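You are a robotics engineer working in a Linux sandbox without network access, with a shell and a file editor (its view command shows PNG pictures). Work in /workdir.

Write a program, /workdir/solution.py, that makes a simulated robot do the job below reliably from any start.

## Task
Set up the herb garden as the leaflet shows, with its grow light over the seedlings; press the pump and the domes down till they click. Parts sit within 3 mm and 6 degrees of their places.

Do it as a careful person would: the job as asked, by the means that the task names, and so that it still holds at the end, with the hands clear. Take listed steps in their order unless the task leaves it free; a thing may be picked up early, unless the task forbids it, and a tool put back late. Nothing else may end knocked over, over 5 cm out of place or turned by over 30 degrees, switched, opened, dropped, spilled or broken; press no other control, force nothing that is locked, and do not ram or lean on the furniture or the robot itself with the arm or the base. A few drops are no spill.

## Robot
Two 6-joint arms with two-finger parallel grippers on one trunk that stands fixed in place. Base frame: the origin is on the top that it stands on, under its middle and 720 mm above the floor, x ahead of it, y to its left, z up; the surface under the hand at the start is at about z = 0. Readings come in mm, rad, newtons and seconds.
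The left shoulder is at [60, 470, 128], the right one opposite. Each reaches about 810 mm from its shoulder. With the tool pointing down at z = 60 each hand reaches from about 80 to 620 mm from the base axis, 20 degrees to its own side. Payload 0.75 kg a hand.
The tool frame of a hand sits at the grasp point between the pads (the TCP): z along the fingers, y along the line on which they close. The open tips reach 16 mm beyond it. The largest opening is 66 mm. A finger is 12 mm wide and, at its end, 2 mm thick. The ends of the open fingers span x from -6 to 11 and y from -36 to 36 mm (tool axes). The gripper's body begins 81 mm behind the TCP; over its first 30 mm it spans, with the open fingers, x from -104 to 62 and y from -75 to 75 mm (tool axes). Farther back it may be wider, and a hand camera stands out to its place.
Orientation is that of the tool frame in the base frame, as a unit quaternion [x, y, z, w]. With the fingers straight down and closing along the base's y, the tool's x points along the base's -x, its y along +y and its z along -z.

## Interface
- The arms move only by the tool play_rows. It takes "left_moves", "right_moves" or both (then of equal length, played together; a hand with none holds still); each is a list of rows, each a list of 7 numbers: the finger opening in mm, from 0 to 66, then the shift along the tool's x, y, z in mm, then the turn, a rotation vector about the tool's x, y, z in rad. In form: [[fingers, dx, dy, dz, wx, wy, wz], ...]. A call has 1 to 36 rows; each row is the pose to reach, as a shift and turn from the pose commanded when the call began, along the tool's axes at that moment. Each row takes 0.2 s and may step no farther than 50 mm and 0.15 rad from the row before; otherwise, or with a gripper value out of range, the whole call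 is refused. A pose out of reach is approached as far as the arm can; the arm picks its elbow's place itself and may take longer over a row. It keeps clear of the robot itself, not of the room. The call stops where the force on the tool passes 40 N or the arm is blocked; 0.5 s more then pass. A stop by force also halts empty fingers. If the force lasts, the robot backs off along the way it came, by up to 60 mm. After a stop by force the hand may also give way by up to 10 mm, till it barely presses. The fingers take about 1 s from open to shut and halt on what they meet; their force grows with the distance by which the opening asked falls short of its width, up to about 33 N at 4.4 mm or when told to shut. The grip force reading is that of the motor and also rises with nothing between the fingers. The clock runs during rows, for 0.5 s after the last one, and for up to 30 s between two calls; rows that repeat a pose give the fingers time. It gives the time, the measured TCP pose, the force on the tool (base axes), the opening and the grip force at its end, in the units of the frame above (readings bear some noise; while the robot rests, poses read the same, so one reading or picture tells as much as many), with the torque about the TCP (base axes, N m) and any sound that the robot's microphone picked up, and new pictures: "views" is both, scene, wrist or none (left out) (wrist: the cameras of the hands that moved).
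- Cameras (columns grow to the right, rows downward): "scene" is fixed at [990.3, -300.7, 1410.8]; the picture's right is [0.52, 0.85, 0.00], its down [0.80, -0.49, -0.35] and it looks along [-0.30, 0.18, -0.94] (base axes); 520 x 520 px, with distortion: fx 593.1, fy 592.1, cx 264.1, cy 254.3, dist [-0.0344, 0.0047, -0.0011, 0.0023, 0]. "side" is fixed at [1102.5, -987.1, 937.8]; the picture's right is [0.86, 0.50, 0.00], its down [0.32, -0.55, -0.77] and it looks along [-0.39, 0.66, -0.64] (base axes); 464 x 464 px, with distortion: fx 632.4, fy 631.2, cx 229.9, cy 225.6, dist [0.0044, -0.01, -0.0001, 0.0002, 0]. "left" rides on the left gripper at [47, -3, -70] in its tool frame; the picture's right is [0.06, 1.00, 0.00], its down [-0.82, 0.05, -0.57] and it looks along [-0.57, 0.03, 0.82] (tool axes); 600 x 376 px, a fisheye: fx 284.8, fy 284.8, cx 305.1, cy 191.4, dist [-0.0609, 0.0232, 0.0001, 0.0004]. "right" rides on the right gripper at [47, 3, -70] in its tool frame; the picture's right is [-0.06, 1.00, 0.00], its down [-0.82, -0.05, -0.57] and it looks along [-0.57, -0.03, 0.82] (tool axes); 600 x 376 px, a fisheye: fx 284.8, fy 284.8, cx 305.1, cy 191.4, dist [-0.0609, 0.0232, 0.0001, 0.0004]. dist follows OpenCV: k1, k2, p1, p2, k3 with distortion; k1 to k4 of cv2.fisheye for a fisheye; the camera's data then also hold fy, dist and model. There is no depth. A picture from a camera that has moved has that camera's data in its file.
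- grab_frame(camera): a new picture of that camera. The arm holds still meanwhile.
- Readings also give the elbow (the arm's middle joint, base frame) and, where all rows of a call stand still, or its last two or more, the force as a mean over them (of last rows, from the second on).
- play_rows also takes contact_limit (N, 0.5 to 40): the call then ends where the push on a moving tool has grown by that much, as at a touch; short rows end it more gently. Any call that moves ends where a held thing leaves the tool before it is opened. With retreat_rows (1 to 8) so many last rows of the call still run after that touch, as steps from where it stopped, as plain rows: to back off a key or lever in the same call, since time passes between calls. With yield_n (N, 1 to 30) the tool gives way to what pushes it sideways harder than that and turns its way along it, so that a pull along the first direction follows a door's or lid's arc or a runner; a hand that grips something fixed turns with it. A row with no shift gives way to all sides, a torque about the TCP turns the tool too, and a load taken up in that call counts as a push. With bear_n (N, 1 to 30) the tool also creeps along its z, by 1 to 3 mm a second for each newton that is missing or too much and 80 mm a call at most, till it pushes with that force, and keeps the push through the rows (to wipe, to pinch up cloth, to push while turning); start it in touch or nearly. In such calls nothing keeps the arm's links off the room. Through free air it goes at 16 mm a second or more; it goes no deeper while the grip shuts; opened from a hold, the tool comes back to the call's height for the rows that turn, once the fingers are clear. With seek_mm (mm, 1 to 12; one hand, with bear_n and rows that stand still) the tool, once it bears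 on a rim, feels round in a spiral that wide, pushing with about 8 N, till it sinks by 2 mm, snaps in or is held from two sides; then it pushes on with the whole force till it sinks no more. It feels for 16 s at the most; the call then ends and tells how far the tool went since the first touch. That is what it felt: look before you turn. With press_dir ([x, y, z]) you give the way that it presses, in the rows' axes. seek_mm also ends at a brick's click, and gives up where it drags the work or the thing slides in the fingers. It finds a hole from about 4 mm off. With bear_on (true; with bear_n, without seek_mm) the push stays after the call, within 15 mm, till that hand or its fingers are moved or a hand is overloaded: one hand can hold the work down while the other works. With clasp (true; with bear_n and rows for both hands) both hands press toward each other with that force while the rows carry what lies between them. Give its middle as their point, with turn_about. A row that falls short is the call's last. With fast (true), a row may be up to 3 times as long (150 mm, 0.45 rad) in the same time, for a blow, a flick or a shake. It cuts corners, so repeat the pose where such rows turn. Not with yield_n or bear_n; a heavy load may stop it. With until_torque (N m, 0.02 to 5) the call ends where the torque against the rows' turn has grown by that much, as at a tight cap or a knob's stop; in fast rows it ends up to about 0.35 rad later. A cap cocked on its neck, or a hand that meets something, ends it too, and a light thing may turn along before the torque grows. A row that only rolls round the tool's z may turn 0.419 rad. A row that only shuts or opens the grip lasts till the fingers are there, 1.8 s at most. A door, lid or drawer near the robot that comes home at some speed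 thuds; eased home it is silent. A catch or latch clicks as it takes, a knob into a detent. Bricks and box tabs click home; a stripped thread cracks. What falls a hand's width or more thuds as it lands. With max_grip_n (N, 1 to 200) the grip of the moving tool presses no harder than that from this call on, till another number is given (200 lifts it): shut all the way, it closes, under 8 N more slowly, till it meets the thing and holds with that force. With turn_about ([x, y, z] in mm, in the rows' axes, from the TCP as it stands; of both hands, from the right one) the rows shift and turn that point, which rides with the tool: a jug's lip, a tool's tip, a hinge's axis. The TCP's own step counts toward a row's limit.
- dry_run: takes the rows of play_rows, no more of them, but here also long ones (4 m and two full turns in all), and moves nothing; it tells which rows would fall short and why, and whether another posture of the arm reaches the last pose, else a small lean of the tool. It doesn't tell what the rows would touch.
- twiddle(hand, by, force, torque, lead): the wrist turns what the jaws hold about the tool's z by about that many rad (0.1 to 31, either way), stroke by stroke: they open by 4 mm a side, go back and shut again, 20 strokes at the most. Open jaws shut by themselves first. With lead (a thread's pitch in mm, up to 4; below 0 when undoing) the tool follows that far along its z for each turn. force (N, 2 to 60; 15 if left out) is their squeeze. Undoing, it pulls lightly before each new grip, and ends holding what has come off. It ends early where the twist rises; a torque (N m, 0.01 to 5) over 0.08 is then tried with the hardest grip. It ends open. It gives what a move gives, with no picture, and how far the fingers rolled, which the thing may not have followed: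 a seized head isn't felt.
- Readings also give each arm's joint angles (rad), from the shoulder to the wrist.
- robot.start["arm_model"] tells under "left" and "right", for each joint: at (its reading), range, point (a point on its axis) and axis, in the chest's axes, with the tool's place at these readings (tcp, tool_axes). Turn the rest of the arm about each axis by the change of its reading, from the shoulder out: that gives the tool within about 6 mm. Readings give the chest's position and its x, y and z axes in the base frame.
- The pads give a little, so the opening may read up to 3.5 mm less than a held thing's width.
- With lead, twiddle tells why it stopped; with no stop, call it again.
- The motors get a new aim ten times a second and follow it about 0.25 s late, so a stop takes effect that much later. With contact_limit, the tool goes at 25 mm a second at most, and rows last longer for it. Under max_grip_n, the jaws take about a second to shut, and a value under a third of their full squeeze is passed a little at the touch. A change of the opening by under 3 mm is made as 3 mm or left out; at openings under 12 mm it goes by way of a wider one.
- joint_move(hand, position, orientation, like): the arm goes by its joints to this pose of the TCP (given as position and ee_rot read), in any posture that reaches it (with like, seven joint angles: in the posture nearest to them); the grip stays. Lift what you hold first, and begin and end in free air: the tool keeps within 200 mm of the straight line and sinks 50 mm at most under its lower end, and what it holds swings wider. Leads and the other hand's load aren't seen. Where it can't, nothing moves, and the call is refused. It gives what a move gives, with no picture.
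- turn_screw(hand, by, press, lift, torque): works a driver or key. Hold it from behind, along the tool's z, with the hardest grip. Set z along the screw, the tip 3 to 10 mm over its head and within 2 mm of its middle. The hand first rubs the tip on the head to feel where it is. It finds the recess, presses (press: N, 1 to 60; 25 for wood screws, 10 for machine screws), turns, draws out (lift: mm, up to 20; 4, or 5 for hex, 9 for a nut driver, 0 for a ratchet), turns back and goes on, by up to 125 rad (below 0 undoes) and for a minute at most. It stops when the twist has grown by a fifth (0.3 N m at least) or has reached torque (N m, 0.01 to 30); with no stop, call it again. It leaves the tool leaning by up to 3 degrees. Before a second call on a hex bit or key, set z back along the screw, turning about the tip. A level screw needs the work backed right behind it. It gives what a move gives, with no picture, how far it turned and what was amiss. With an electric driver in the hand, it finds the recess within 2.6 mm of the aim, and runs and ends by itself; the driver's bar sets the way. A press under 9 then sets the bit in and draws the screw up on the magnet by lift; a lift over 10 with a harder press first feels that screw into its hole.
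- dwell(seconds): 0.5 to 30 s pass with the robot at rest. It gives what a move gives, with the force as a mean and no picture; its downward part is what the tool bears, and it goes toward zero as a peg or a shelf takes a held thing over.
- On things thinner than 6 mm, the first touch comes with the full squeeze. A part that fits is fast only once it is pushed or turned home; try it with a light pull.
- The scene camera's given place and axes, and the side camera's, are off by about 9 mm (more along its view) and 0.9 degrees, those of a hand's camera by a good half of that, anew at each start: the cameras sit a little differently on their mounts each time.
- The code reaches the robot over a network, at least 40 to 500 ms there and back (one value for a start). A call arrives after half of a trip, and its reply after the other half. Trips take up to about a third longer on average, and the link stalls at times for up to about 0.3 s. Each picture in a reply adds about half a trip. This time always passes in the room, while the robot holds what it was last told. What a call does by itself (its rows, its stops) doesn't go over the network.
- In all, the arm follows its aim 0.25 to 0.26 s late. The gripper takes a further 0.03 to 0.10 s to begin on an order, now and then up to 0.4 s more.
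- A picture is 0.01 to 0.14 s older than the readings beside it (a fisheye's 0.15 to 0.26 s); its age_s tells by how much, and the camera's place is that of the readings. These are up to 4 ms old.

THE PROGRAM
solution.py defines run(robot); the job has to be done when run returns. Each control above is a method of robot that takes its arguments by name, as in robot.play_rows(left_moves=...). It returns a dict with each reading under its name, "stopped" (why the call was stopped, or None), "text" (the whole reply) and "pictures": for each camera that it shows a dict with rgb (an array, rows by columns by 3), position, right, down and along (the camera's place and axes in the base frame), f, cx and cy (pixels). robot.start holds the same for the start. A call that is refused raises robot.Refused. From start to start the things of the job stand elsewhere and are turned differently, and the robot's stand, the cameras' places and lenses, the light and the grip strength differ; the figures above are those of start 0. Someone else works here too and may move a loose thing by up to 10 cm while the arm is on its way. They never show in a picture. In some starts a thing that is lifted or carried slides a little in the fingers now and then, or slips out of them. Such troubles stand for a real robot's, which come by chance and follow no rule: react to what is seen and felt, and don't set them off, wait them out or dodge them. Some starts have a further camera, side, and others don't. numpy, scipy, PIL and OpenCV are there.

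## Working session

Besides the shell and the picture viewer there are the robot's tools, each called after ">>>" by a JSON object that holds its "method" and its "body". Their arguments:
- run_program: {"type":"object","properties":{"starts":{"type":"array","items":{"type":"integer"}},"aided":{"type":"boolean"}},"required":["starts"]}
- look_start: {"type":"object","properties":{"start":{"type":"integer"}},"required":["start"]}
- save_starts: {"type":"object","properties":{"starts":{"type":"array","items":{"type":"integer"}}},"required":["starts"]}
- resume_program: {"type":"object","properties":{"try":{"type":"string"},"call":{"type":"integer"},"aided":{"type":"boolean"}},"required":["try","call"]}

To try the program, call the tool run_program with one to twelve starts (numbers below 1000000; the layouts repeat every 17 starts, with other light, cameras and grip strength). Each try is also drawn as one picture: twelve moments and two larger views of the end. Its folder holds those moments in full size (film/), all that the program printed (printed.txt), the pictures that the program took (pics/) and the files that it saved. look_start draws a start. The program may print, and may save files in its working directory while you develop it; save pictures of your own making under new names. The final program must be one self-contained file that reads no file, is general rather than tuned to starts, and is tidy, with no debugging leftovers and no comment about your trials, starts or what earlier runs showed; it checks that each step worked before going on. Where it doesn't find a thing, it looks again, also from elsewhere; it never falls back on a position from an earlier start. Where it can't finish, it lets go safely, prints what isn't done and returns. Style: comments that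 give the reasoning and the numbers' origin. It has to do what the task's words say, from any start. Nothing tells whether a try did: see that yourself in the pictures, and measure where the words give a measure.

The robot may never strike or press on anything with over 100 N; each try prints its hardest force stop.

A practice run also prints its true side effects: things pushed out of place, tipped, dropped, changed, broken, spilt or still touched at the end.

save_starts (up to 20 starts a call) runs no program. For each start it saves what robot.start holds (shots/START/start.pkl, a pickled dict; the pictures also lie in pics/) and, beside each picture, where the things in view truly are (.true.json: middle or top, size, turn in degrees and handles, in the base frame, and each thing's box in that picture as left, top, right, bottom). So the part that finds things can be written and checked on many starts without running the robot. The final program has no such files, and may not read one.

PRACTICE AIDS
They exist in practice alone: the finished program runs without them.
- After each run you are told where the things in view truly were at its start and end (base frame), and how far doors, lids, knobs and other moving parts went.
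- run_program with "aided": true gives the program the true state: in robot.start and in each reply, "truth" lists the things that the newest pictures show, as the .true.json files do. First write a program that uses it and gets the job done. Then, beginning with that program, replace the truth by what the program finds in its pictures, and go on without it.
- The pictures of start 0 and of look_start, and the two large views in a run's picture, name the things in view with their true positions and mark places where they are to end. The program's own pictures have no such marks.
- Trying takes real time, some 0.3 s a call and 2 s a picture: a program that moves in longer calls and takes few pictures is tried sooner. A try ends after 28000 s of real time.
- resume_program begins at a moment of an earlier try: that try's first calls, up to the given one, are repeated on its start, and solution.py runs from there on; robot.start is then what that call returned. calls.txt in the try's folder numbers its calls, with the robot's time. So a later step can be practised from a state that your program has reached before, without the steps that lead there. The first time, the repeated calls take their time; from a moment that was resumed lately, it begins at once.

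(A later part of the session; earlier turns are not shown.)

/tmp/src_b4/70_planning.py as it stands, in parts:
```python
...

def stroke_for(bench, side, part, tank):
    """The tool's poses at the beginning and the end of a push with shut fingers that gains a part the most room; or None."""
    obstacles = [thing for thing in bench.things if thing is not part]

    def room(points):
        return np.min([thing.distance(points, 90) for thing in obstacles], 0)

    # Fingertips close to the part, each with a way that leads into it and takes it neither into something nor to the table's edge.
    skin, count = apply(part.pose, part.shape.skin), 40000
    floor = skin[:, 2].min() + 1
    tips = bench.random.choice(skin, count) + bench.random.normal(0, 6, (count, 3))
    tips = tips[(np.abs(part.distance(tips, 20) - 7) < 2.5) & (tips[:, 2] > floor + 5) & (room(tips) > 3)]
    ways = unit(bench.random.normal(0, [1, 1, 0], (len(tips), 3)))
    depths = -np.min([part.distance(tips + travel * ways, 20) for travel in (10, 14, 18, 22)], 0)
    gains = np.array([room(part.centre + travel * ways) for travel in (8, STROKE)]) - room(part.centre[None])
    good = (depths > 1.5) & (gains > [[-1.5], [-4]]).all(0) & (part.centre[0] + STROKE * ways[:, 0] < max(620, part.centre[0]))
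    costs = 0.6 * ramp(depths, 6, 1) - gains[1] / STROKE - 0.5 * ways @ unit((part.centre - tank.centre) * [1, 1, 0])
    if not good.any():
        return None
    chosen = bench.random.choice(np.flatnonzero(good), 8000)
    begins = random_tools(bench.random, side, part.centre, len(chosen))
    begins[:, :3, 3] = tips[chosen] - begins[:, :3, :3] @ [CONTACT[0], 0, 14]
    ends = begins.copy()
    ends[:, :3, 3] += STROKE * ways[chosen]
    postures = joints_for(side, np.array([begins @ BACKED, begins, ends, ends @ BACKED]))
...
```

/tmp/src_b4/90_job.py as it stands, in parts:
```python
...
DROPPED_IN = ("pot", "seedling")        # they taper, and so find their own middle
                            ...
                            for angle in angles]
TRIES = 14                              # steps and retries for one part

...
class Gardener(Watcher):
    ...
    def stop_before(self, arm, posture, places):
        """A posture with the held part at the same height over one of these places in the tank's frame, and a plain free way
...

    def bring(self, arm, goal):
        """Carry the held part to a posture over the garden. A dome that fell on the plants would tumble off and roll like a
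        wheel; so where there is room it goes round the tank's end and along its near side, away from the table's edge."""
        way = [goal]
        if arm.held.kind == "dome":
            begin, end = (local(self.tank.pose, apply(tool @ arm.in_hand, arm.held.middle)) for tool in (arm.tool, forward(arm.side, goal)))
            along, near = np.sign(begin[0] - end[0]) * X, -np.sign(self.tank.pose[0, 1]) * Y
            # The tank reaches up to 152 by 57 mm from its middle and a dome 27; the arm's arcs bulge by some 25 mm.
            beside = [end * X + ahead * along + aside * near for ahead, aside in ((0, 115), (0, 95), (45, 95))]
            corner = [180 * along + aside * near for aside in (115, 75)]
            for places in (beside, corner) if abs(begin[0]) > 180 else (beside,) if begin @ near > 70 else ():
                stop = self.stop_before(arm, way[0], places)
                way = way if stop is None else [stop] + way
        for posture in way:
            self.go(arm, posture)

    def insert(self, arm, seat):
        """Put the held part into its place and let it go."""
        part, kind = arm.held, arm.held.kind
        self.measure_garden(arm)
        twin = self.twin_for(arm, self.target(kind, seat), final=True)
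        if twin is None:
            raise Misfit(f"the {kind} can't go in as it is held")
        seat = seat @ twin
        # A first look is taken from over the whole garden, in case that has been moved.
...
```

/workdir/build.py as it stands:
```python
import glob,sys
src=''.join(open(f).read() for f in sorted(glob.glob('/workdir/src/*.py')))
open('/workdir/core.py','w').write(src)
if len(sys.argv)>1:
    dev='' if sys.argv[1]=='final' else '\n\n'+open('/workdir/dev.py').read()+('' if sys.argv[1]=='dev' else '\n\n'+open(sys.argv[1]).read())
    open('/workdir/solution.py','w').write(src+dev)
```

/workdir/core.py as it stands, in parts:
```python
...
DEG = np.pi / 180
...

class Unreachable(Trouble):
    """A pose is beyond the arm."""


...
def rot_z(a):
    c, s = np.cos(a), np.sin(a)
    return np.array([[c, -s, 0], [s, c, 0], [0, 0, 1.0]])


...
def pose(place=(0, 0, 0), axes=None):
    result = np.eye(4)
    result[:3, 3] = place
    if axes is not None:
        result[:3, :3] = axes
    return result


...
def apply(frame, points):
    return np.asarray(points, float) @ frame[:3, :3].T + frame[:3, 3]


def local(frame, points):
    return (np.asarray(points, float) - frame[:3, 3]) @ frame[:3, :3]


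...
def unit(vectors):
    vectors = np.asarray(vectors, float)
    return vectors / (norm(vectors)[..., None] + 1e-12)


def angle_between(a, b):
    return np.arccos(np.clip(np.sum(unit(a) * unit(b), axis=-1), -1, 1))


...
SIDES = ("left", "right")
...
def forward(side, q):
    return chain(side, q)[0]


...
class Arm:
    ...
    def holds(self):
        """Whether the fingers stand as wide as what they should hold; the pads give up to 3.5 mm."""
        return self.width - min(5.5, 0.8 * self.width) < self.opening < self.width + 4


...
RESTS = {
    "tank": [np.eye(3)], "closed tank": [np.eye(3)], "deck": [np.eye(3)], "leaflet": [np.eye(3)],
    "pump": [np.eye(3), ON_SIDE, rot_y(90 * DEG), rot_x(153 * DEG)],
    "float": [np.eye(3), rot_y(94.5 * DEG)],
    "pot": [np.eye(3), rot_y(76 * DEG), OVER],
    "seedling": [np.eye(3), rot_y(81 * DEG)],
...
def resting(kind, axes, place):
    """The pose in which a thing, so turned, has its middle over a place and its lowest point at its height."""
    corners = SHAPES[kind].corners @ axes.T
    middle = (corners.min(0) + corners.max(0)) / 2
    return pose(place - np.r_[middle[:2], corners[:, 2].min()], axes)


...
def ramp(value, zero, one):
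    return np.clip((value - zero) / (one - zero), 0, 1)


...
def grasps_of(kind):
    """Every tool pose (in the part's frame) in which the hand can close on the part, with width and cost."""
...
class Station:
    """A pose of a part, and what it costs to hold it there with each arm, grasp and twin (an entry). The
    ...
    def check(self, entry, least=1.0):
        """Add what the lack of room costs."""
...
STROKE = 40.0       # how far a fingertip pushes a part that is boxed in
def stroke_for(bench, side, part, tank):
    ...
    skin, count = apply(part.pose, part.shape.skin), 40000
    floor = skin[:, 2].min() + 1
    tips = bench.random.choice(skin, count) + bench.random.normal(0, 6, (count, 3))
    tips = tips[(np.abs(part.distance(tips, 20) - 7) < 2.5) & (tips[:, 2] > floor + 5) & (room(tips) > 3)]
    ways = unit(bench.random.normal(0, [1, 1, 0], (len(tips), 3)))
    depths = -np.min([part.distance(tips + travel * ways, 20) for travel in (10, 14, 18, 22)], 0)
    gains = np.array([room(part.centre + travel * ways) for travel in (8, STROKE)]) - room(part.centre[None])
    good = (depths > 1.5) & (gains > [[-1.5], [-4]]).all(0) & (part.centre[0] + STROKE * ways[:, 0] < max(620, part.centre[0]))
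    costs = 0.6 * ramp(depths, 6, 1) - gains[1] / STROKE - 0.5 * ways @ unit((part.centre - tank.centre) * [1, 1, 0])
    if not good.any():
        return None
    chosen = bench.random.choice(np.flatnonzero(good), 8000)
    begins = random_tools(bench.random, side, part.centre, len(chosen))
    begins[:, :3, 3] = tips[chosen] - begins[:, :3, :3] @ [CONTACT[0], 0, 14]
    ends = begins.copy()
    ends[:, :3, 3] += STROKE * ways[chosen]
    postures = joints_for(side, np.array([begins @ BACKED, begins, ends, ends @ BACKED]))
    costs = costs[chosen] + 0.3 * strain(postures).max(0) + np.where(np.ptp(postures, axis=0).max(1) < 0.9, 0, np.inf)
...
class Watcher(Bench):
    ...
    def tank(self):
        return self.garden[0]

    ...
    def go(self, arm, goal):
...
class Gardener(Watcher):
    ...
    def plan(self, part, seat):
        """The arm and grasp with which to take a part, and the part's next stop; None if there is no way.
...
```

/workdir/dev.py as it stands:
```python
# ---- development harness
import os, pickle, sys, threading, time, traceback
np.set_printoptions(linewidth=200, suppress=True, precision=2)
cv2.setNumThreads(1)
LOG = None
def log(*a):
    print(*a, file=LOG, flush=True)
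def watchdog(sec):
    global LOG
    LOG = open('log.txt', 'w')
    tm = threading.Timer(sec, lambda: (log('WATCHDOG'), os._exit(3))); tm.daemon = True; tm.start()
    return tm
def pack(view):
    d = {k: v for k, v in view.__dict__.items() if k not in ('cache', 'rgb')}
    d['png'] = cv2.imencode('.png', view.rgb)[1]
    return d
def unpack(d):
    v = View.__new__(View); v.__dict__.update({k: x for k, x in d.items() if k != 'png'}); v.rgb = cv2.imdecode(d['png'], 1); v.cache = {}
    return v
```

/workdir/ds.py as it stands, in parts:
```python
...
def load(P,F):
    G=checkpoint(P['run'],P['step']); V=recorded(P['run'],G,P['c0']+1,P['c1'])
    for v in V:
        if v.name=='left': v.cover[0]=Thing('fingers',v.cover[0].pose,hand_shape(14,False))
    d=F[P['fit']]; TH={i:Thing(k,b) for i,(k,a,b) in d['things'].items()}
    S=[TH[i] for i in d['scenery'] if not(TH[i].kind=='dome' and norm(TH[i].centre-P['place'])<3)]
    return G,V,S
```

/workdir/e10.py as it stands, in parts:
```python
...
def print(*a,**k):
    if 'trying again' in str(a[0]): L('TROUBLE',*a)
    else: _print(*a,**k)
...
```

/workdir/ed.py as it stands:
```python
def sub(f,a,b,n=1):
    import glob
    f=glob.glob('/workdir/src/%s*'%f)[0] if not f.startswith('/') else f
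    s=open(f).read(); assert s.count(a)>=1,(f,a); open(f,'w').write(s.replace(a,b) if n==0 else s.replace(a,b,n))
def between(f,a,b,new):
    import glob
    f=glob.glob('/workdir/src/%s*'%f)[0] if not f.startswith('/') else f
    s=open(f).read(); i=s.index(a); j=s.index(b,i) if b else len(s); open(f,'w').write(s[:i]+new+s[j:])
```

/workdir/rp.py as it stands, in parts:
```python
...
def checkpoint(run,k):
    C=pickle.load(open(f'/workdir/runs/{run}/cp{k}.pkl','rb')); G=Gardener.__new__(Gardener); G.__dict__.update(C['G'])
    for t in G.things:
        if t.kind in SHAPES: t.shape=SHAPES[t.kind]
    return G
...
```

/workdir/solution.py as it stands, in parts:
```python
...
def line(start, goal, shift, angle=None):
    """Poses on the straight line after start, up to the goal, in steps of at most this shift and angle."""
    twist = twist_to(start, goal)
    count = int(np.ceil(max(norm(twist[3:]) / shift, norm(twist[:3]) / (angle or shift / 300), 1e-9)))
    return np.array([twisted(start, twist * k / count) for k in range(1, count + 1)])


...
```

```bash
cd /workdir && cat rp.py | head -40; cat > /tmp/n1.py <<'E'
from rp import *
G=checkpoint('033_start3007',12)
d=[t for t in G.things if t.kind=='dome' and t not in G.garden][0]
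def put(c,ax):
    ax=unit(np.array(ax,float)); h=np.arctan2(ax[1],ax[0]); d.pose=resting('dome',rot_z(h)@RESTS['dome'][2],np.r_[c,G.table])
print(G.tank.centre,G.table)
for c,ax in (((587,56.5),(-.84,.2,-.5)),((578,37),(-.63,.55,-.55)),((590,15),(-.52,.7,-.49)),((587,90),(-.84,.2,-.5)),((587,120),(-.84,.2,-.5)),((620,56),(-.84,.2,-.5))):
    put(c,ax); gr=grasps_of('dome'); S=Station(G,d,d.pose,gr)
    n0=np.isfinite(S.costs).sum((1,2))
    for e in zip(*np.nonzero(np.isfinite(S.costs))): S.check(e)
    print(c,'reachable',n0,'free',np.isfinite(S.costs).sum((1,2)),'min',S.costs.min((1,2)).round(2), 'plan',G.plan(d,pose(68*X+83*Z)) is not None,flush=True)
E
time ./py /tmp/n1.py
```

```text
"""replay helpers for fits.pkl"""
from dv import *
def fits(run):
    out={}
    with open(f'/workdir/runs/{run}/fits.pkl','rb') as f:
        while True:
            try: d=pickle.load(f); out[d['n']]=d; d['run']=run
            except (EOFError,pickle.UnpicklingError): break
    return out
def scene(d,after=True):
    TH={i:Thing(k,b if after else a) for i,(k,a,b) in d['things'].items()}
    V=[]
    for vd in d['views']:
        v=View.__new__(View); v.__dict__.update({k:x for k,x in vd.items() if k!='cover'}); v.cache={}
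        v.rgb=cv2.imread(f"/workdir/runs/{d['run']}/v/{v.n}.png")[...,::-1].copy()
        v.cover=[Thing(k,p,hand_shape(*key) if key else LINK if k=='link' else None,TH.get(i)) for k,p,key,i in vd['cover']]
        V.append(v)
    S=[TH[i] for i in d['scenery']]
    FR=[]
    for ids,piv,sp in d['freedoms']:
        f=Freedom([TH[i] for i in ids],piv,[1]*6); f.spread=sp; FR.append(f)
    return V,S,FR
def show(d,after=True,scale=1.5,cams=True,box=None):
    V,S,FR=scene(d,after); ims=[]
    for v,c in zip(V,d['cams']):
        if after and cams: v.pose=c
        im=cv2.resize(bgr(v),None,fx=scale,fy=scale,interpolation=cv2.INTER_CUBIC)
        for t in {t for f in FR for t in f.things}:
            p,_,_,al=contour(t.shape,t.pose,v,screens(t,v,S))
            for u,a in zip((v.project(p)+.5)*scale-.5,al): cv2.circle(im,tuple(np.round(u*16).astype(int)),14,(255,0,255) if a else (0,0,255),-1,cv2.LINE_AA,4)
        if box: im=im[int(box[1]*scale):int(box[3]*scale),int(box[0]*scale):int(box[2]*scale)].copy()
        cv2.putText(im,'#%d v%d'%(d['n'],v.n),(4,16),0,.5,(0,255,255)); ims.append(im)
    return ims
import json,glob
def checkpoint(run,k):
    C=pickle.load(open(f'/workdir/runs/{run}/cp{k}.pkl','rb')); G=Gardener.__new__(Gardener); G.__dict__.update(C['G'])
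    for t in G.things:
        if t.kind in SHAPES: t.shape=SHAPES[t.kind]
    return G
def recorded(run,G,lo,hi,opening=66):
[498.74 -20.47  43.73] 2.762350292347847
(587, 56.5) reachable [56  5] free [0 0] min [inf inf] plan False
(578, 37) reachable [57 12] free [0 0] min [inf inf] plan False
(590, 15) reachable [50 14] free [0 0] min [inf inf] plan False
(587, 90) reachable [68  0] free [1 0] min [4.9 inf] plan True
(587, 120) reachable [70  0] free [3 0] min [4.31  inf] plan True
(620, 56) reachable [47  0] free [0 0] min [inf inf] plan False
real	0m7.645s
user	0m10.412s
sys	0m0.092s
```

```bash
cd /workdir && cat > /tmp/n2.py <<'E'
from rp import *
import inspect as I
src=open('/workdir/src/70_planning.py').read(); f=src[src.index('def stroke_for'):]
old="0.5 * ways @ unit((part.centre - tank.centre) * [1, 1, 0])"
assert old in f
G=checkpoint('033_start3007',12)
d=[t for t in G.things if t.kind=='dome' and t not in G.garden][0]
def put(c,ax):
    ax=unit(np.array(ax,float)); h=np.arctan2(ax[1],ax[0]); d.pose=resting('dome',rot_z(h)@RESTS['dome'][2],np.r_[c,G.table])
import rp
for name,new in (('old',old),('along1.5',"1.5 * ways @ tank.pose[:3, :3] @ unit(local(tank.pose, part.centre) * [1, 0.2, 0])")):
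    ns=dict(rp.__dict__); exec(f.replace(old,new),ns)
    for c,ax in (((587,56.5),(-.84,.2,-.5)),((578,37),(-.63,.55,-.55)),((590,15),(-.52,.7,-.49)),((600,-40),(0,1,-.49)),((600,-20),(1,0,-.49)),((600,10),(0,-1,-.49))):
        put(c,ax); out=[]
        for side in SIDES:
            s=ns['stroke_for'](G,side,d,G.tank)
            out.append(side[0]+(' none' if s is None else ' way %s lean %.0f'%((s[1]-s[0])[:2,3].round(),angle_between(s[0][:3,2],-Z)/DEG)))
        print(name,c,out,flush=True)
E
time ./py /tmp/n2.py
```

```text
old (587, 56.5) ['l way [ 35. -19.] lean 51', 'r none']
old (578, 37) ['l way [ 33. -23.] lean 53', 'r none']
old (590, 15) ['l none', 'r none']
old (600, -40) ['l none', 'r none']
old (600, -20) ['l none', 'r none']
old (600, 10) ['l none', 'r none']
along1.5 (587, 56.5) ['l way [19. 35.] lean 44', 'r none']
along1.5 (578, 37) ['l none', 'r none']
along1.5 (590, 15) ['l none', 'r none']
along1.5 (600, -40) ['l none', 'r none']
along1.5 (600, -20) ['l none', 'r none']
along1.5 (600, 10) ['l none', 'r none']
real	0m26.396s
user	0m51.005s
sys	0m1.163s
```

```bash
cd /workdir && grep -n "TR" mockt.py && python3 build.py && (OUT=/tmp/tr_old_a.pkl python3 mockt.py 0 2 4 6 8 >/tmp/a.txt & OUT=/tmp/tr_old_b.pkl python3 mockt.py 1 3 5 7 9 > /tmp/b.txt; wait) && cp -r src src_033 && ./py - <<'E'
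from ed import *
sub('40','''        """Whether the fingers stand as wide as what they should hold; the pads give up to 3.5 mm."""
        return self.width - min(5.5, 0.8 * self.width) < self.opening < self.width + 4''','''        """Whether the fingers stand as wide as what they should hold; the pads give up to 3.5 mm, and so does a wide, thin wall."""
        return self.width - min(max(5.5, 0.15 * self.width), 0.8 * self.width) < self.opening < self.width + 4''')
sub('90','TRIES = 14  ','TRIES = 24  ')
sub('70','''    costs = 0.6 * ramp(depths, 6, 1) - gains[1] / STROKE - 0.5 * ways @ unit((part.centre - tank.centre) * [1, 1, 0])
''','''    outward = tank.pose[:3, :3] @ unit(local(tank.pose, part.centre) * [1, 0.3, 0])      # the hands have room beyond the tank's ends
    costs = 0.6 * ramp(depths, 6, 1) - gains[1] / STROKE - ways @ outward
''')
between('90','    def bring(self, arm, goal):','    def insert(self, arm, seat):','''    def bring(self, arm, goal):
        """Carry the held part to a posture over the garden. A round part rolls if it falls, so where there is room it is drawn in
        from the table's edge, to the tank's near corner. A dome would tumble off the plants, so it goes on along the near side."""
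        begin, end = (local(self.tank.pose, apply(tool @ arm.in_hand, arm.held.middle)) for tool in (arm.tool, forward(arm.side, goal)))
        along, near = np.sign(begin[0] - end[0]) * X, -np.sign(self.tank.pose[0, 1]) * Y
        # The tank reaches up to 152 by 57 mm from its middle and a part 27; the arm's arcs bulge by some 25 mm.
        beside = [end * X + ahead * along + aside * near for ahead, aside in ((0, 115), (0, 95), (45, 95))]
        corner = [180 * along + aside * near for aside in (115, 75)]
        dome, beyond_end, inward = arm.held.kind == "dome", abs(begin[0]) > 180, begin @ near
        way = [goal]
        for places, wanted in ((beside, dome and (beyond_end or inward > 70)),
                               (corner, beyond_end and (dome or (arm.held.kind in DROPPED_IN and inward < -57)))):
            stop = self.stop_before(arm, way[0], places) if wanted else None
            way = way if stop is None else [stop] + way
        for posture in way:
            self.go(arm, posture)

''')
E
sed -n '/def bring/,/def insert/p' src/90_job.py; python3 build.py && (OUT=/tmp/tr_new_a.pkl python3 mockt.py 0 2 4 6 8 >/tmp/c.txt & OUT=/tmp/tr_new_b.pkl python3 mockt.py 1 3 5 7 9 > /tmp/d.txt; wait); cat /tmp/a.txt /tmp/b.txt /tmp/c.txt /tmp/d.txt
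```

```text
30:        for c in commands: TR.append((s,self.held.kind,id(self.held),*local(G.tank.pose,apply(forward(self.side,c+sag(c))@self.in_hand,self.held.middle))*[-np.sign(G.tank.pose[0,1]),-np.sign(G.tank.pose[0,1]),1]))
52:View.n=0; TR=[]
66:pickle.dump(TR,open(os.environ['OUT'],'wb'))
    def bring(self, arm, goal):
        """Carry the held part to a posture over the garden. A round part rolls if it falls, so where there is room it is drawn in
        from the table's edge, to the tank's near corner. A dome would tumble off the plants, so it goes on along the near side."""
        begin, end = (local(self.tank.pose, apply(tool @ arm.in_hand, arm.held.middle)) for tool in (arm.tool, forward(arm.side, goal)))
        along, near = np.sign(begin[0] - end[0]) * X, -np.sign(self.tank.pose[0, 1]) * Y
        # The tank reaches up to 152 by 57 mm from its middle and a part 27; the arm's arcs bulge by some 25 mm.
        beside = [end * X + ahead * along + aside * near for ahead, aside in ((0, 115), (0, 95), (45, 95))]
        corner = [180 * along + aside * near for aside in (115, 75)]
        dome, beyond_end, inward = arm.held.kind == "dome", abs(begin[0]) > 180, begin @ near
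        way = [goal]
        for places, wanted in ((beside, dome and (beyond_end or inward > 70)),
                               (corner, beyond_end and (dome or (arm.held.kind in DROPPED_IN and inward < -57)))):
            stop = self.stop_before(arm, way[0], places) if wanted else None
            way = way if stop is None else [stop] + way
        for posture in way:
            self.go(arm, posture)

    def insert(self, arm, seat):
0 done in 14 calls 533 pics 179 t 834 cpu 20
2 done in 14 calls 614 pics 191 t 1023 cpu 23
4 done in 14 calls 642 pics 200 t 1066 cpu 28
the light doesn't sit in its place; trying again
6 done in 14 calls 739 pics 229 t 1202 cpu 32
8 done in 14 calls 667 pics 206 t 1110 cpu 31
1 done in 14 calls 594 pics 191 t 950 cpu 25
3 done in 14 calls 641 pics 201 t 1045 cpu 25
5 done in 14 calls 636 pics 201 t 986 cpu 22
7 done in 14 calls 667 pics 206 t 1092 cpu 29
9 done in 14 calls 589 pics 193 t 910 cpu 20
0 done in 14 calls 536 pics 179 t 839 cpu 20
2 done in 14 calls 618 pics 191 t 1030 cpu 23
4 done in 14 calls 645 pics 200 t 1070 cpu 28
the light doesn't sit in its place; trying again
6 done in 14 calls 741 pics 229 t 1207 cpu 32
8 done in 14 calls 668 pics 206 t 1112 cpu 31
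1 done in 14 calls 598 pics 191 t 957 cpu 26
3 done in 14 calls 643 pics 201 t 1049 cpu 25
5 done in 14 calls 640 pics 201 t 993 cpu 22
7 done in 14 calls 669 pics 206 t 1095 cpu 30
9 done in 14 calls 590 pics 193 t 911 cpu 20
```

```bash
cd /workdir && ./py - <<'E'
import pickle,numpy as np,cv2
im=np.full((2*450,1300,3),255,np.uint8)
for r,tag in enumerate(('old','new')):
    T=sum((pickle.load(open(f'/tmp/tr_{tag}_{k}.pkl','rb')) for k in 'ab'),[])
    P=lambda t:(int(650+t[3]),int(r*450+220-t[4]))
    for a,b in zip(T,T[1:]):
        if a[:3]==b[:3] and a[1] in('pot','seedling') and abs(a[3]-b[3])+abs(a[4]-b[4])<70: cv2.line(im,P(a),P(b),(200,0,0) if a[1]=='pot' else (0,150,0),1,cv2.LINE_AA)
    cv2.rectangle(im,(650-125,r*450+220-57),(650+125,r*450+220+57),(0,0,255),2); cv2.putText(im,tag+' (up = toward robot)',(10,r*450+20),0,.6,(0,0,0))
cv2.imwrite('/tmp/m.png',im)
E
python3 build.py final && cp solution.py final_candidate_4.py && cp -r src src_034 && python3 -m pyflakes solution.py 2>&1 | head; wc solution.py
```

```text
python3.13: No module named pyflakes
  2534  17390 136468 solution.py
```

View /tmp/m.png

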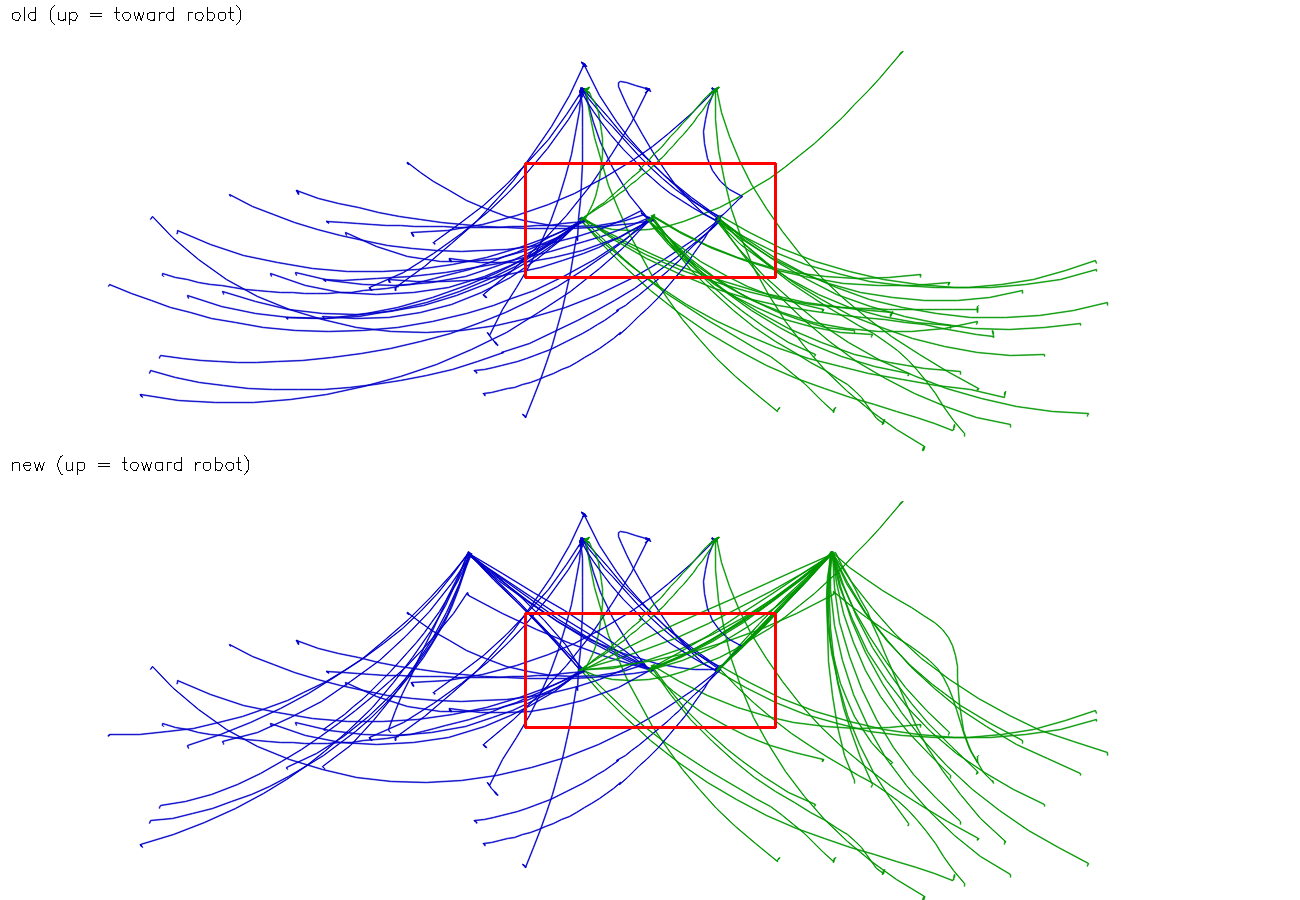

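```bash
cd /workdir && ./py - <<'E'
from ed import *
between('90','    def bring(self, arm, goal):','    def insert(self, arm, seat):','''    def bring(self, arm, goal):
        """Carry the held part to a posture over the garden. A round part rolls if it falls, so where there is room it is drawn in
        from the table's edge, to the tank's end. A dome would tumble off the plants, so it goes on along the tank's near side."""
        begin, end = (local(self.tank.pose, apply(tool @ arm.in_hand, arm.held.middle)) for tool in (arm.tool, forward(arm.side, goal)))
        along, near = np.sign(begin[0] - end[0]) * X, -np.sign(self.tank.pose[0, 1]) * Y
        # The tank reaches up to 152 by 57 mm from its middle and a part 27; the arm's arcs bulge by some 25 mm.
        beside = [end * X + ahead * along + aside * near for ahead, aside in ((0, 115), (0, 95), (45, 95))]
        corner = [180 * along + aside * near for aside in (115, 75)]
        stages, way = [], [goal]        # the places for each stop, from the last stop back
        if arm.held.kind == "dome":
            stages = [beside, corner] if abs(begin[0]) > 180 else [beside] if begin @ near > 70 else []
        elif arm.held.kind in DROPPED_IN and abs(begin[0]) > 180 and begin @ near < -57:
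            stages = [[180 * along + 30 * near]]
        for places in stages:
            stop = self.stop_before(arm, way[0], places)
            way = way if stop is None else [stop] + way
        for posture in way:
            self.go(arm, posture)

''')
E
python3 build.py && (OUT=/tmp/tr_new_a.pkl python3 mockt.py 0 2 >/tmp/c.txt & OUT=/tmp/tr_new_b.pkl python3 mockt.py 1 7 > /tmp/d.txt; wait); cat /tmp/c.txt /tmp/d.txt; python3 build.py final && cp solution.py final_candidate_4.py && rm -r src_034 && cp -r src src_034 && python3 -c "import ast;ast.parse(open('solution.py').read())" && tail -12 solution.py
```

```text
0 done in 14 calls 537 pics 179 t 840 cpu 20
2 done in 14 calls 618 pics 191 t 1028 cpu 23
1 done in 14 calls 598 pics 191 t 955 cpu 25
7 done in 14 calls 670 pics 206 t 1106 cpu 41
        counts = {kind: STOCK[kind] - sum(part.kind == kind for part in self.garden) for kind in LEVEL}
        return [f"{count} x {kind}" for kind, count in counts.items() if count]


def run(robot):
    gardener = Gardener(robot)
    try:
        gardener.work()
    except MISHAPS as trouble:
        print("Stopped:", trouble)
    gardener.withdraw()
    print("Not put in: " + ", ".join(gardener.undone()) if gardener.undone() else "The herb garden is set up.")
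```

>>> {"method": "run_program", "body": {"starts": [2049,2050,2051,2052,2053,2054,2055]}}

```text
start 2049: the program ran to its end; ended at 1643 s after 897 calls; force stops 0; side effects: none; picture: runs/034_start2049/film.png
truly, at the start (base frame, mm): herb garden tank middle [462.0, -26.0, 43.0], turned 86.0 degrees; level float middle [561.0, -299.0, 61.0], turned 86.0 degrees; garden deck middle [375.0, -337.0, 26.0], turned 86.0 degrees; net pot middle [623.0, -191.0, 23.0], turned 131.0 degrees; basil seedling middle [564.0, 156.0, 38.0], turned 104.0 degrees; net pot middle [490.0, -395.0, 36.0], turned 71.0 degrees; basil seedling middle [654.0, 303.0, 19.0], turned -82.0 degrees; net pot middle [488.0, -216.0, 36.0], turned -176.0 degrees; basil seedling middle [597.0, 410.0, 46.0], turned -166.0 degrees; grow light middle [462.0, 322.0, 17.0], turned 94.0 degrees; water pump middle [550.0, -475.0, 24.0], turned -21.0 degrees; seedling dome middle [472.0, 275.0, 39.0], turned 94.0 degrees; seedling dome middle [421.0, 346.0, 39.0], turned 94.0 degrees; seedling dome middle [460.0, 423.0, 39.0], turned 94.0 degrees; herb garden leaflet middle [173.0, 10.0, 133.0], turned 91.0 degrees; seedling board middle [473.0, 324.0, 4.0], turned 94.0 degrees
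truly, at the end (base frame, mm): herb garden tank middle [462.0, -27.0, 43.0], turned 87.0 degrees; level float middle [503.0, 88.0, 59.0], turned 50.0 degrees; garden deck middle [463.0, -12.0, 87.0], turned 86.0 degrees; net pot middle [467.0, 56.0, 68.0], turned -51.0 degrees; basil seedling middle [463.0, -13.0, 82.0], turned 90.0 degrees; net pot middle [460.0, -80.0, 68.0], turned 98.0 degrees; basil seedling middle [459.0, -80.0, 82.0], turned -151.0 degrees; net pot middle [462.0, -12.0, 68.0], turned -163.0 degrees; basil seedling middle [466.0, 56.0, 82.0], turned 138.0 degrees; grow light middle [461.0, -41.0, 135.0], turned 87.0 degrees; water pump middle [463.0, -13.0, 22.0], turned 86.0 degrees; seedling dome middle [460.0, -80.0, 114.0], turned -169.0 degrees; seedling dome middle [462.0, -12.0, 114.0], turned -136.0 degrees; seedling dome middle [467.0, 56.0, 114.0], turned 28.0 degrees; deck board middle [450.0, -342.0, 8.0], turned 86.0 degrees; seedling board middle [473.0, 324.0, 4.0], turned 94.0 degrees
the pot was not where it had been; trying again
The herb garden is set up.

start 2050: the program ran to its end; ended at 1581 s after 895 calls; force stops 0; side effects: none; picture: runs/034_start2050/film.png
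truly, at the start (base frame, mm): herb garden tank middle [510.0, 67.0, 43.0], turned 95.0 degrees; level float middle [583.0, -190.0, 61.0], turned 90.0 degrees; garden deck middle [340.0, -266.0, 23.0], turned 4.0 degrees; net pot middle [535.0, -425.0, 23.0], turned -2.0 degrees; basil seedling middle [612.0, 292.0, 46.0], turned 170.0 degrees; net pot middle [450.0, -424.0, 23.0], turned -148.0 degrees; basil seedling middle [653.0, 333.0, 19.0], turned 128.0 degrees; net pot middle [471.0, -147.0, 36.0], turned -104.0 degrees; basil seedling middle [621.0, 534.0, 38.0], turned 169.0 degrees; grow light middle [464.0, 389.0, 17.0], turned 90.0 degrees; water pump middle [606.0, -277.0, 24.0], turned -43.0 degrees; seedling dome middle [470.0, 342.0, 39.0], turned 90.0 degrees; seedling dome middle [425.0, 416.0, 39.0], turned 90.0 degrees; seedling dome middle [634.0, 452.0, 35.0], turned -157.0 degrees; herb garden leaflet middle [201.0, 49.0, 133.0], turned 85.0 degrees; seedling board middle [475.0, 390.0, 4.0], turned 90.0 degrees
truly, at the end (base frame, mm): herb garden tank middle [510.0, 66.0, 43.0], turned 95.0 degrees; level float middle [534.0, 185.0, 59.0], turned 125.0 degrees; garden deck middle [508.0, 81.0, 87.0], turned 95.0 degrees; net pot middle [502.0, 150.0, 68.0], turned 152.0 degrees; basil seedling middle [513.0, 15.0, 82.0], turned 149.0 degrees; net pot middle [507.0, 82.0, 68.0], turned 32.0 degrees; basil seedling middle [508.0, 81.0, 82.0], turned 180.0 degrees; net pot middle [513.0, 14.0, 68.0], turned -175.0 degrees; basil seedling middle [503.0, 150.0, 82.0], turned 125.0 degrees; grow light middle [512.0, 52.0, 135.0], turned 95.0 degrees; water pump middle [509.0, 80.0, 22.0], turned 95.0 degrees; seedling dome middle [513.0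, 14.0, 114.0], turned 171.0 degrees; seedling dome middle [507.0, 82.0, 114.0], turned 68.0 degrees; seedling dome middle [502.0, 150.0, 114.0], turned 164.0 degrees; seedling board middle [475.0, 390.0, 4.0], turned 90.0 degrees; deck board middle [475.0, -240.0, 8.0], turned 90.0 degrees
The herb garden is set up.

start 2051: the program ran to its end; ended at 1357 s after 730 calls; force stops 0; side effects: none; picture: runs/034_start2051/film.png
truly, at the start (base frame, mm): herb garden tank middle [500.0, 18.0, 43.0], turned 96.0 degrees; level float middle [575.0, -248.0, 61.0], turned 102.0 degrees; garden deck middle [406.0, -335.0, 26.0], turned 102.0 degrees; net pot middle [638.0, -476.0, 23.0], turned -123.0 degrees; basil seedling middle [632.0, 247.0, 38.0], turned 121.0 degrees; net pot middle [562.0, -329.0, 36.0], turned 176.0 degrees; basil seedling middle [543.0, 333.0, 46.0], turned 90.0 degrees; net pot middle [492.0, -232.0, 36.0], turned -118.0 degrees; basil seedling middle [543.0, 405.0, 46.0], turned 90.0 degrees; grow light middle [457.0, 311.0, 17.0], turned 90.0 degrees; water pump middle [562.0, -186.0, 24.0], turned -49.0 degrees; seedling dome middle [623.0, 374.0, 36.0], turned 42.0 degrees; seedling dome middle [418.0, 337.0, 39.0], turned 90.0 degrees; seedling dome middle [463.0, 411.0, 39.0], turned 90.0 degrees; herb garden leaflet middle [163.0, 63.0, 133.0], turned 92.0 degrees; seedling board middle [468.0, 311.0, 4.0], turned 90.0 degrees
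truly, at the end (base frame, mm): herb garden tank middle [501.0, 18.0, 43.0], turned 96.0 degrees; level float middle [522.0, 138.0, 59.0], turned 154.0 degrees; garden deck middle [500.0, 33.0, 87.0], turned 96.0 degrees; net pot middle [492.0, 101.0, 68.0], turned -12.0 degrees; basil seedling middle [505.0, -37.0, 82.0], turned 66.0 degrees; net pot middle [505.0, -36.0, 68.0], turned -159.0 degrees; basil seedling middle [502.0, 33.0, 82.0], turned 70.0 degrees; net pot middle [501.0, 33.0, 68.0], turned -10.0 degrees; basil seedling middle [492.0, 101.0, 82.0], turned 68.0 degrees; grow light middle [502.0, 4.0, 135.0], turned 96.0 degrees; water pump middle [499.0, 32.0, 22.0], turned -84.0 degrees; seedling dome middle [501.0, 33.0, 114.0], turned 3.0 degrees; seedling dome middle [505.0, -36.0, 114.0], turned -128.0 degrees; seedling dome middle [492.0, 101.0, 114.0], turned 66.0 degrees; seedling board middle [468.0, 311.0, 4.0], turned 90.0 degrees; deck board middle [480.0, -320.0, 8.0], turned 102.0 degrees
The herb garden is set up.

start 2052: the program ran to its end; ended at 1895 s after 837 calls; force stops 0; side effects: none; picture: runs/034_start2052/film.png
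truly, at the start (base frame, mm): herb garden tank middle [464.0, -20.0, 43.0], turned 93.0 degrees; level float middle [583.0, -312.0, 61.0], turned 91.0 degrees; garden deck middle [365.0, -469.0, 21.0], turned 94.0 degrees; net pot middle [372.0, -268.0, 36.0], turned 15.0 degrees; basil seedling middle [599.0, 151.0, 46.0], turned -105.0 degrees; net pot middle [464.0, -263.0, 36.0], turned 171.0 degrees; basil seedling middle [659.0, 357.0, 19.0], turned 83.0 degrees; net pot middle [559.0, -233.0, 36.0], turned 110.0 degrees; basil seedling middle [557.0, 368.0, 46.0], turned 85.0 degrees; grow light middle [462.0, 282.0, 17.0], turned 85.0 degrees; water pump middle [596.0, -478.0, 24.0], turned 78.0 degrees; seedling dome middle [464.0, 235.0, 39.0], turned 85.0 degrees; seedling dome middle [426.0, 312.0, 39.0], turned 85.0 degrees; seedling dome middle [624.0, 252.0, 36.0], turned -62.0 degrees; herb garden leaflet middle [174.0, -105.0, 133.0], turned 91.0 degrees; seedling board middle [473.0, 282.0, 4.0], turned 85.0 degrees
truly, at the end (base frame, mm): herb garden tank middle [464.0, -20.0, 43.0], turned 93.0 degrees; level float middle [491.0, 99.0, 59.0], turned 65.0 degrees; garden deck middle [462.0, -5.0, 87.0], turned 93.0 degrees; net pot middle [466.0, -72.0, 68.0], turned 33.0 degrees; basil seedling middle [462.0, -3.0, 82.0], turned -132.0 degrees; net pot middle [462.0, -3.0, 68.0], turned 39.0 degrees; basil seedling middle [465.0, -71.0, 82.0], turned 171.0 degrees; net pot middle [458.0, 64.0, 68.0], turned 79.0 degrees; basil seedling middle [458.0, 63.0, 82.0], turned 56.0 degrees; grow light middle [465.0, -34.0, 135.0], turned 93.0 degrees; water pump middle [463.0, -6.0, 22.0], turned 93.0 degrees; seedling dome middle [466.0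, -72.0, 114.0], turned -54.0 degrees; seedling dome middle [458.0, 64.0, 114.0], turned 76.0 degrees; seedling dome middle [462.0, -3.0, 114.0], turned -90.0 degrees; deck board middle [476.0, -363.0, 8.0], turned 91.0 degrees; seedling board middle [473.0, 282.0, 4.0], turned 85.0 degrees
stopped in row 5 (left hand): the held thing left the tool; the commanded pose is now the measured one; trying again
stopped in row 10 (left hand): the held thing left the tool; the commanded pose is now the measured one; trying again
The herb garden is set up.

start 2053: the program ran to its end; ended at 1678 s after 810 calls; force stops 0; side effects: none; picture: runs/034_start2053/film.png
truly, at the start (base frame, mm): herb garden tank middle [497.0, 36.0, 43.0], turned 93.0 degrees; level float middle [602.0, -220.0, 61.0], turned 93.0 degrees; garden deck middle [375.0, -331.0, 23.0], turned -49.0 degrees; net pot middle [582.0, -458.0, 23.0], turned -9.0 degrees; basil seedling middle [660.0, 318.0, 19.0], turned 71.0 degrees; net pot middle [620.0, -149.0, 36.0], turned -30.0 degrees; basil seedling middle [550.0, 362.0, 46.0], turned 90.0 degrees; net pot middle [544.0, -210.0, 36.0], turned -163.0 degrees; basil seedling middle [631.0, 216.0, 38.0], turned -149.0 degrees; grow light middle [464.0, 339.0, 17.0], turned 90.0 degrees; water pump middle [577.0, -312.0, 24.0], turned 117.0 degrees; seedling dome middle [470.0, 292.0, 39.0], turned 90.0 degrees; seedling dome middle [425.0, 366.0, 39.0], turned 90.0 degrees; seedling dome middle [470.0, 440.0, 39.0], turned 90.0 degrees; herb garden leaflet middle [170.0, 94.0, 133.0], turned 94.0 degrees; seedling board middle [475.0, 340.0, 4.0], turned 90.0 degrees
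truly, at the end (base frame, mm): herb garden tank middle [497.0, 37.0, 43.0], turned 93.0 degrees; level float middle [524.0, 155.0, 59.0], turned 157.0 degrees; garden deck middle [496.0, 51.0, 87.0], turned 93.0 degrees; net pot middle [492.0, 119.0, 68.0], turned 95.0 degrees; basil seedling middle [500.0, -19.0, 82.0], turned 30.0 degrees; net pot middle [496.0, 51.0, 68.0], turned -10.0 degrees; basil seedling middle [492.0, 119.0, 82.0], turned 63.0 degrees; net pot middle [500.0, -18.0, 68.0], turned -119.0 degrees; basil seedling middle [495.0, 52.0, 82.0], turned -162.0 degrees; grow light middle [498.0, 22.0, 135.0], turned 93.0 degrees; water pump middle [496.0, 50.0, 22.0], turned -87.0 degrees; seedling dome middle [500.0, -18.0, 114.0], turned -177.0 degrees; seedling dome middle [496.0, 51.0, 114.0], turned -149.0 degrees; seedling dome middle [492.0, 119.0, 114.0], turned 49.0 degrees; seedling board middle [475.0, 340.0, 4.0], turned 90.0 degrees; deck board middle [497.0, -275.0, 8.0], turned 93.0 degrees
The herb garden is set up.

start 2054: the program ran to its end; ended at 1634 s after 905 calls; force stops 0; side effects: none; picture: runs/034_start2054/film.png
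truly, at the start (base frame, mm): herb garden tank middle [491.0, 68.0, 43.0], turned 92.0 degrees; level float middle [567.0, -209.0, 61.0], turned 95.0 degrees; garden deck middle [323.0, -316.0, 23.0], turned 163.0 degrees; net pot middle [582.0, -369.0, 36.0], turned 34.0 degrees; basil seedling middle [613.0, 279.0, 46.0], turned -146.0 degrees; net pot middle [571.0, -76.0, 23.0], turned -169.0 degrees; basil seedling middle [550.0, 412.0, 46.0], turned 90.0 degrees; net pot middle [474.0, -137.0, 36.0], turned -169.0 degrees; basil seedling middle [550.0, 484.0, 46.0], turned 90.0 degrees; grow light middle [464.0, 389.0, 17.0], turned 90.0 degrees; water pump middle [619.0, -209.0, 20.0], turned 169.0 degrees; seedling dome middle [470.0, 342.0, 39.0], turned 90.0 degrees; seedling dome middle [425.0, 416.0, 39.0], turned 90.0 degrees; seedling dome middle [633.0, 473.0, 35.0], turned -180.0 degrees; seedling board middle [475.0, 390.0, 4.0], turned 90.0 degrees; herb garden leaflet middle [186.0, 20.0, 133.0], turned 90.0 degrees
truly, at the end (base frame, mm): herb garden tank middle [491.0, 68.0, 43.0], turned 92.0 degrees; level float middle [521.0, 186.0, 59.0], turned -85.0 degrees; garden deck middle [491.0, 82.0, 87.0], turned 92.0 degrees; net pot middle [492.0, 13.0, 68.0], turned -9.0 degrees; basil seedling middle [490.0, 14.0, 82.0], turned 178.0 degrees; net pot middle [488.0, 151.0, 68.0], turned -168.0 degrees; basil seedling middle [491.0, 81.0, 82.0], turned 54.0 degrees; net pot middle [490.0, 81.0, 68.0], turned 119.0 degrees; basil seedling middle [487.0, 152.0, 82.0], turned 58.0 degrees; grow light middle [492.0, 54.0, 135.0], turned 92.0 degrees; water pump middle [491.0, 82.0, 22.0], turned -88.0 degrees; seedling dome middle [492.0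, 14.0, 114.0], turned 84.0 degrees; seedling dome middle [490.0, 81.0, 114.0], turned 64.0 degrees; seedling dome middle [488.0, 151.0, 114.0], turned 138.0 degrees; seedling board middle [475.0, 390.0, 4.0], turned 90.0 degrees; deck board middle [464.0, -267.0, 8.0], turned 95.0 degrees
stopped in row 10 (left hand): the held thing left the tool; the commanded pose is now the measured one; trying again
the dome was not where it had been; trying again
The herb garden is set up.

start 2055: the program ran to its end; ended at 1328 s after 734 calls; force stops 0; side effects: none; picture: runs/034_start2055/film.png
truly, at the start (base frame, mm): herb garden tank middle [494.0, -20.0, 43.0], turned 101.0 degrees; level float middle [613.0, -288.0, 61.0], turned 86.0 degrees; garden deck middle [350.0, -373.0, 23.0], turned 170.0 degrees; net pot middle [396.0, -254.0, 36.0], turned -18.0 degrees; basil seedling middle [545.0, 302.0, 46.0], turned 99.0 degrees; net pot middle [614.0, -526.0, 23.0], turned 35.0 degrees; basil seedling middle [624.0, 334.0, 38.0], turned 32.0 degrees; net pot middle [593.0, -227.0, 36.0], turned 107.0 degrees; basil seedling middle [626.0, 410.0, 38.0], turned 35.0 degrees; grow light middle [452.0, 338.0, 17.0], turned 99.0 degrees; water pump middle [535.0, -366.0, 24.0], turned 174.0 degrees; seedling dome middle [466.0, 292.0, 39.0], turned 99.0 degrees; seedling dome middle [410.0, 358.0, 39.0], turned 99.0 degrees; seedling dome middle [442.0, 438.0, 39.0], turned 99.0 degrees; herb garden leaflet middle [180.0, -10.0, 133.0], turned 90.0 degrees; seedling board middle [463.0, 340.0, 4.0], turned 99.0 degrees
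truly, at the end (base frame, mm): herb garden tank middle [493.0, -21.0, 43.0], turned 101.0 degrees; level float middle [502.0, 101.0, 59.0], turned 35.0 degrees; garden deck middle [491.0, -6.0, 87.0], turned 101.0 degrees; net pot middle [504.0, -72.0, 68.0], turned -2.0 degrees; basil seedling middle [506.0, -72.0, 82.0], turned 134.0 degrees; net pot middle [477.0, 60.0, 68.0], turned -157.0 degrees; basil seedling middle [490.0, -7.0, 82.0], turned -106.0 degrees; net pot middle [491.0, -7.0, 68.0], turned 118.0 degrees; basil seedling middle [477.0, 59.0, 82.0], turned -5.0 degrees; grow light middle [496.0, -35.0, 135.0], turned 101.0 degrees; water pump middle [491.0, -7.0, 22.0], turned -79.0 degrees; seedling dome middle [504.0, -72.0, 114.0], turned -11.0 degrees; seedling dome middle [491.0, -7.0, 114.0], turned -85.0 degrees; seedling dome middle [477.0, 60.0, 114.0], turned 67.0 degrees; seedling board middle [463.0, 340.0, 4.0], turned 99.0 degrees; deck board middle [502.0, -331.0, 8.0], turned 86.0 degrees
the fingers missed the dome; trying again
The herb garden is set up.
```

```bash
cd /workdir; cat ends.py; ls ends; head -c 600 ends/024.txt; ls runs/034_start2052
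```

```text
import sys, numpy as np
for f in sys.argv[1:]:
  for line in open(f):
    s, rest = line.split(' ',1)
    P=[(w.split()[0], np.array([float(v) for v in w.split()[1:]])) for w in rest.split(';')]
    g=lambda k:[v for n,v in P if n==k]
    t=g('tank')[0]; a=np.radians(t[2]); u=np.array([np.cos(a),np.sin(a)]); v=np.array([-u[1],u[0]])
    c=t[:2]+14*u
    loc=lambda p:np.array([(p[:2]-c)@u,(p[:2]-c)@v])
    holes=[np.array([x,0.]) for x in(-68,0,68)]
    off=lambda p:min((loc(p)-h for h in holes),key=np.linalg.norm)
    out=[f"deck {off(g('deck')[0]).round(1)} pump {off(g('pump')[0]).round(1)} float {loc(g('float')[0]).round(1)} light {loc(g('light')[0]).round(1)}"]
    for k in('pot','seed','dome'):
        out.append(k+' '+' '.join(f"{off(p).round(1)}={np.linalg.norm(off(p)):.1f}" for p in sorted(g(k),key=lambda p:loc(p)[0])))
    print(s,'\n   '.join(out))
024.txt
026.txt
027.txt
2014 tank 469 93 94; float 494 211; deck 468 106 94; pot 469 107; seed 472 37; pot 472 38; seed 462 175; pot 463 175; seed 469 107; light 470 78 94; pump 468 107 94; dome 472 38; dome 469 107; dome 463 175
2015 tank 462 -26 86; float 503 89; deck 463 -11 86; pot 466 58; seed 463 -11; pot 458 -80; seed 456 -79; pot 462 -10; seed 467 58; light 461 -41 86; pump 463 -12 -93; dome 458 -80; dome 462 -10; dome 466 58
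2016 tank 510 67 95; float 534 186; deck 509 80 95; pot 503 148; seed 514 13; pot 509 80; seed 508 80; pot 515 14; seed 503 149; light 512 52 95; pump 509 81 95; dome 515 14; dome 509 80calls.txt
film
film.png
pics
printed.txt
solution.py
```

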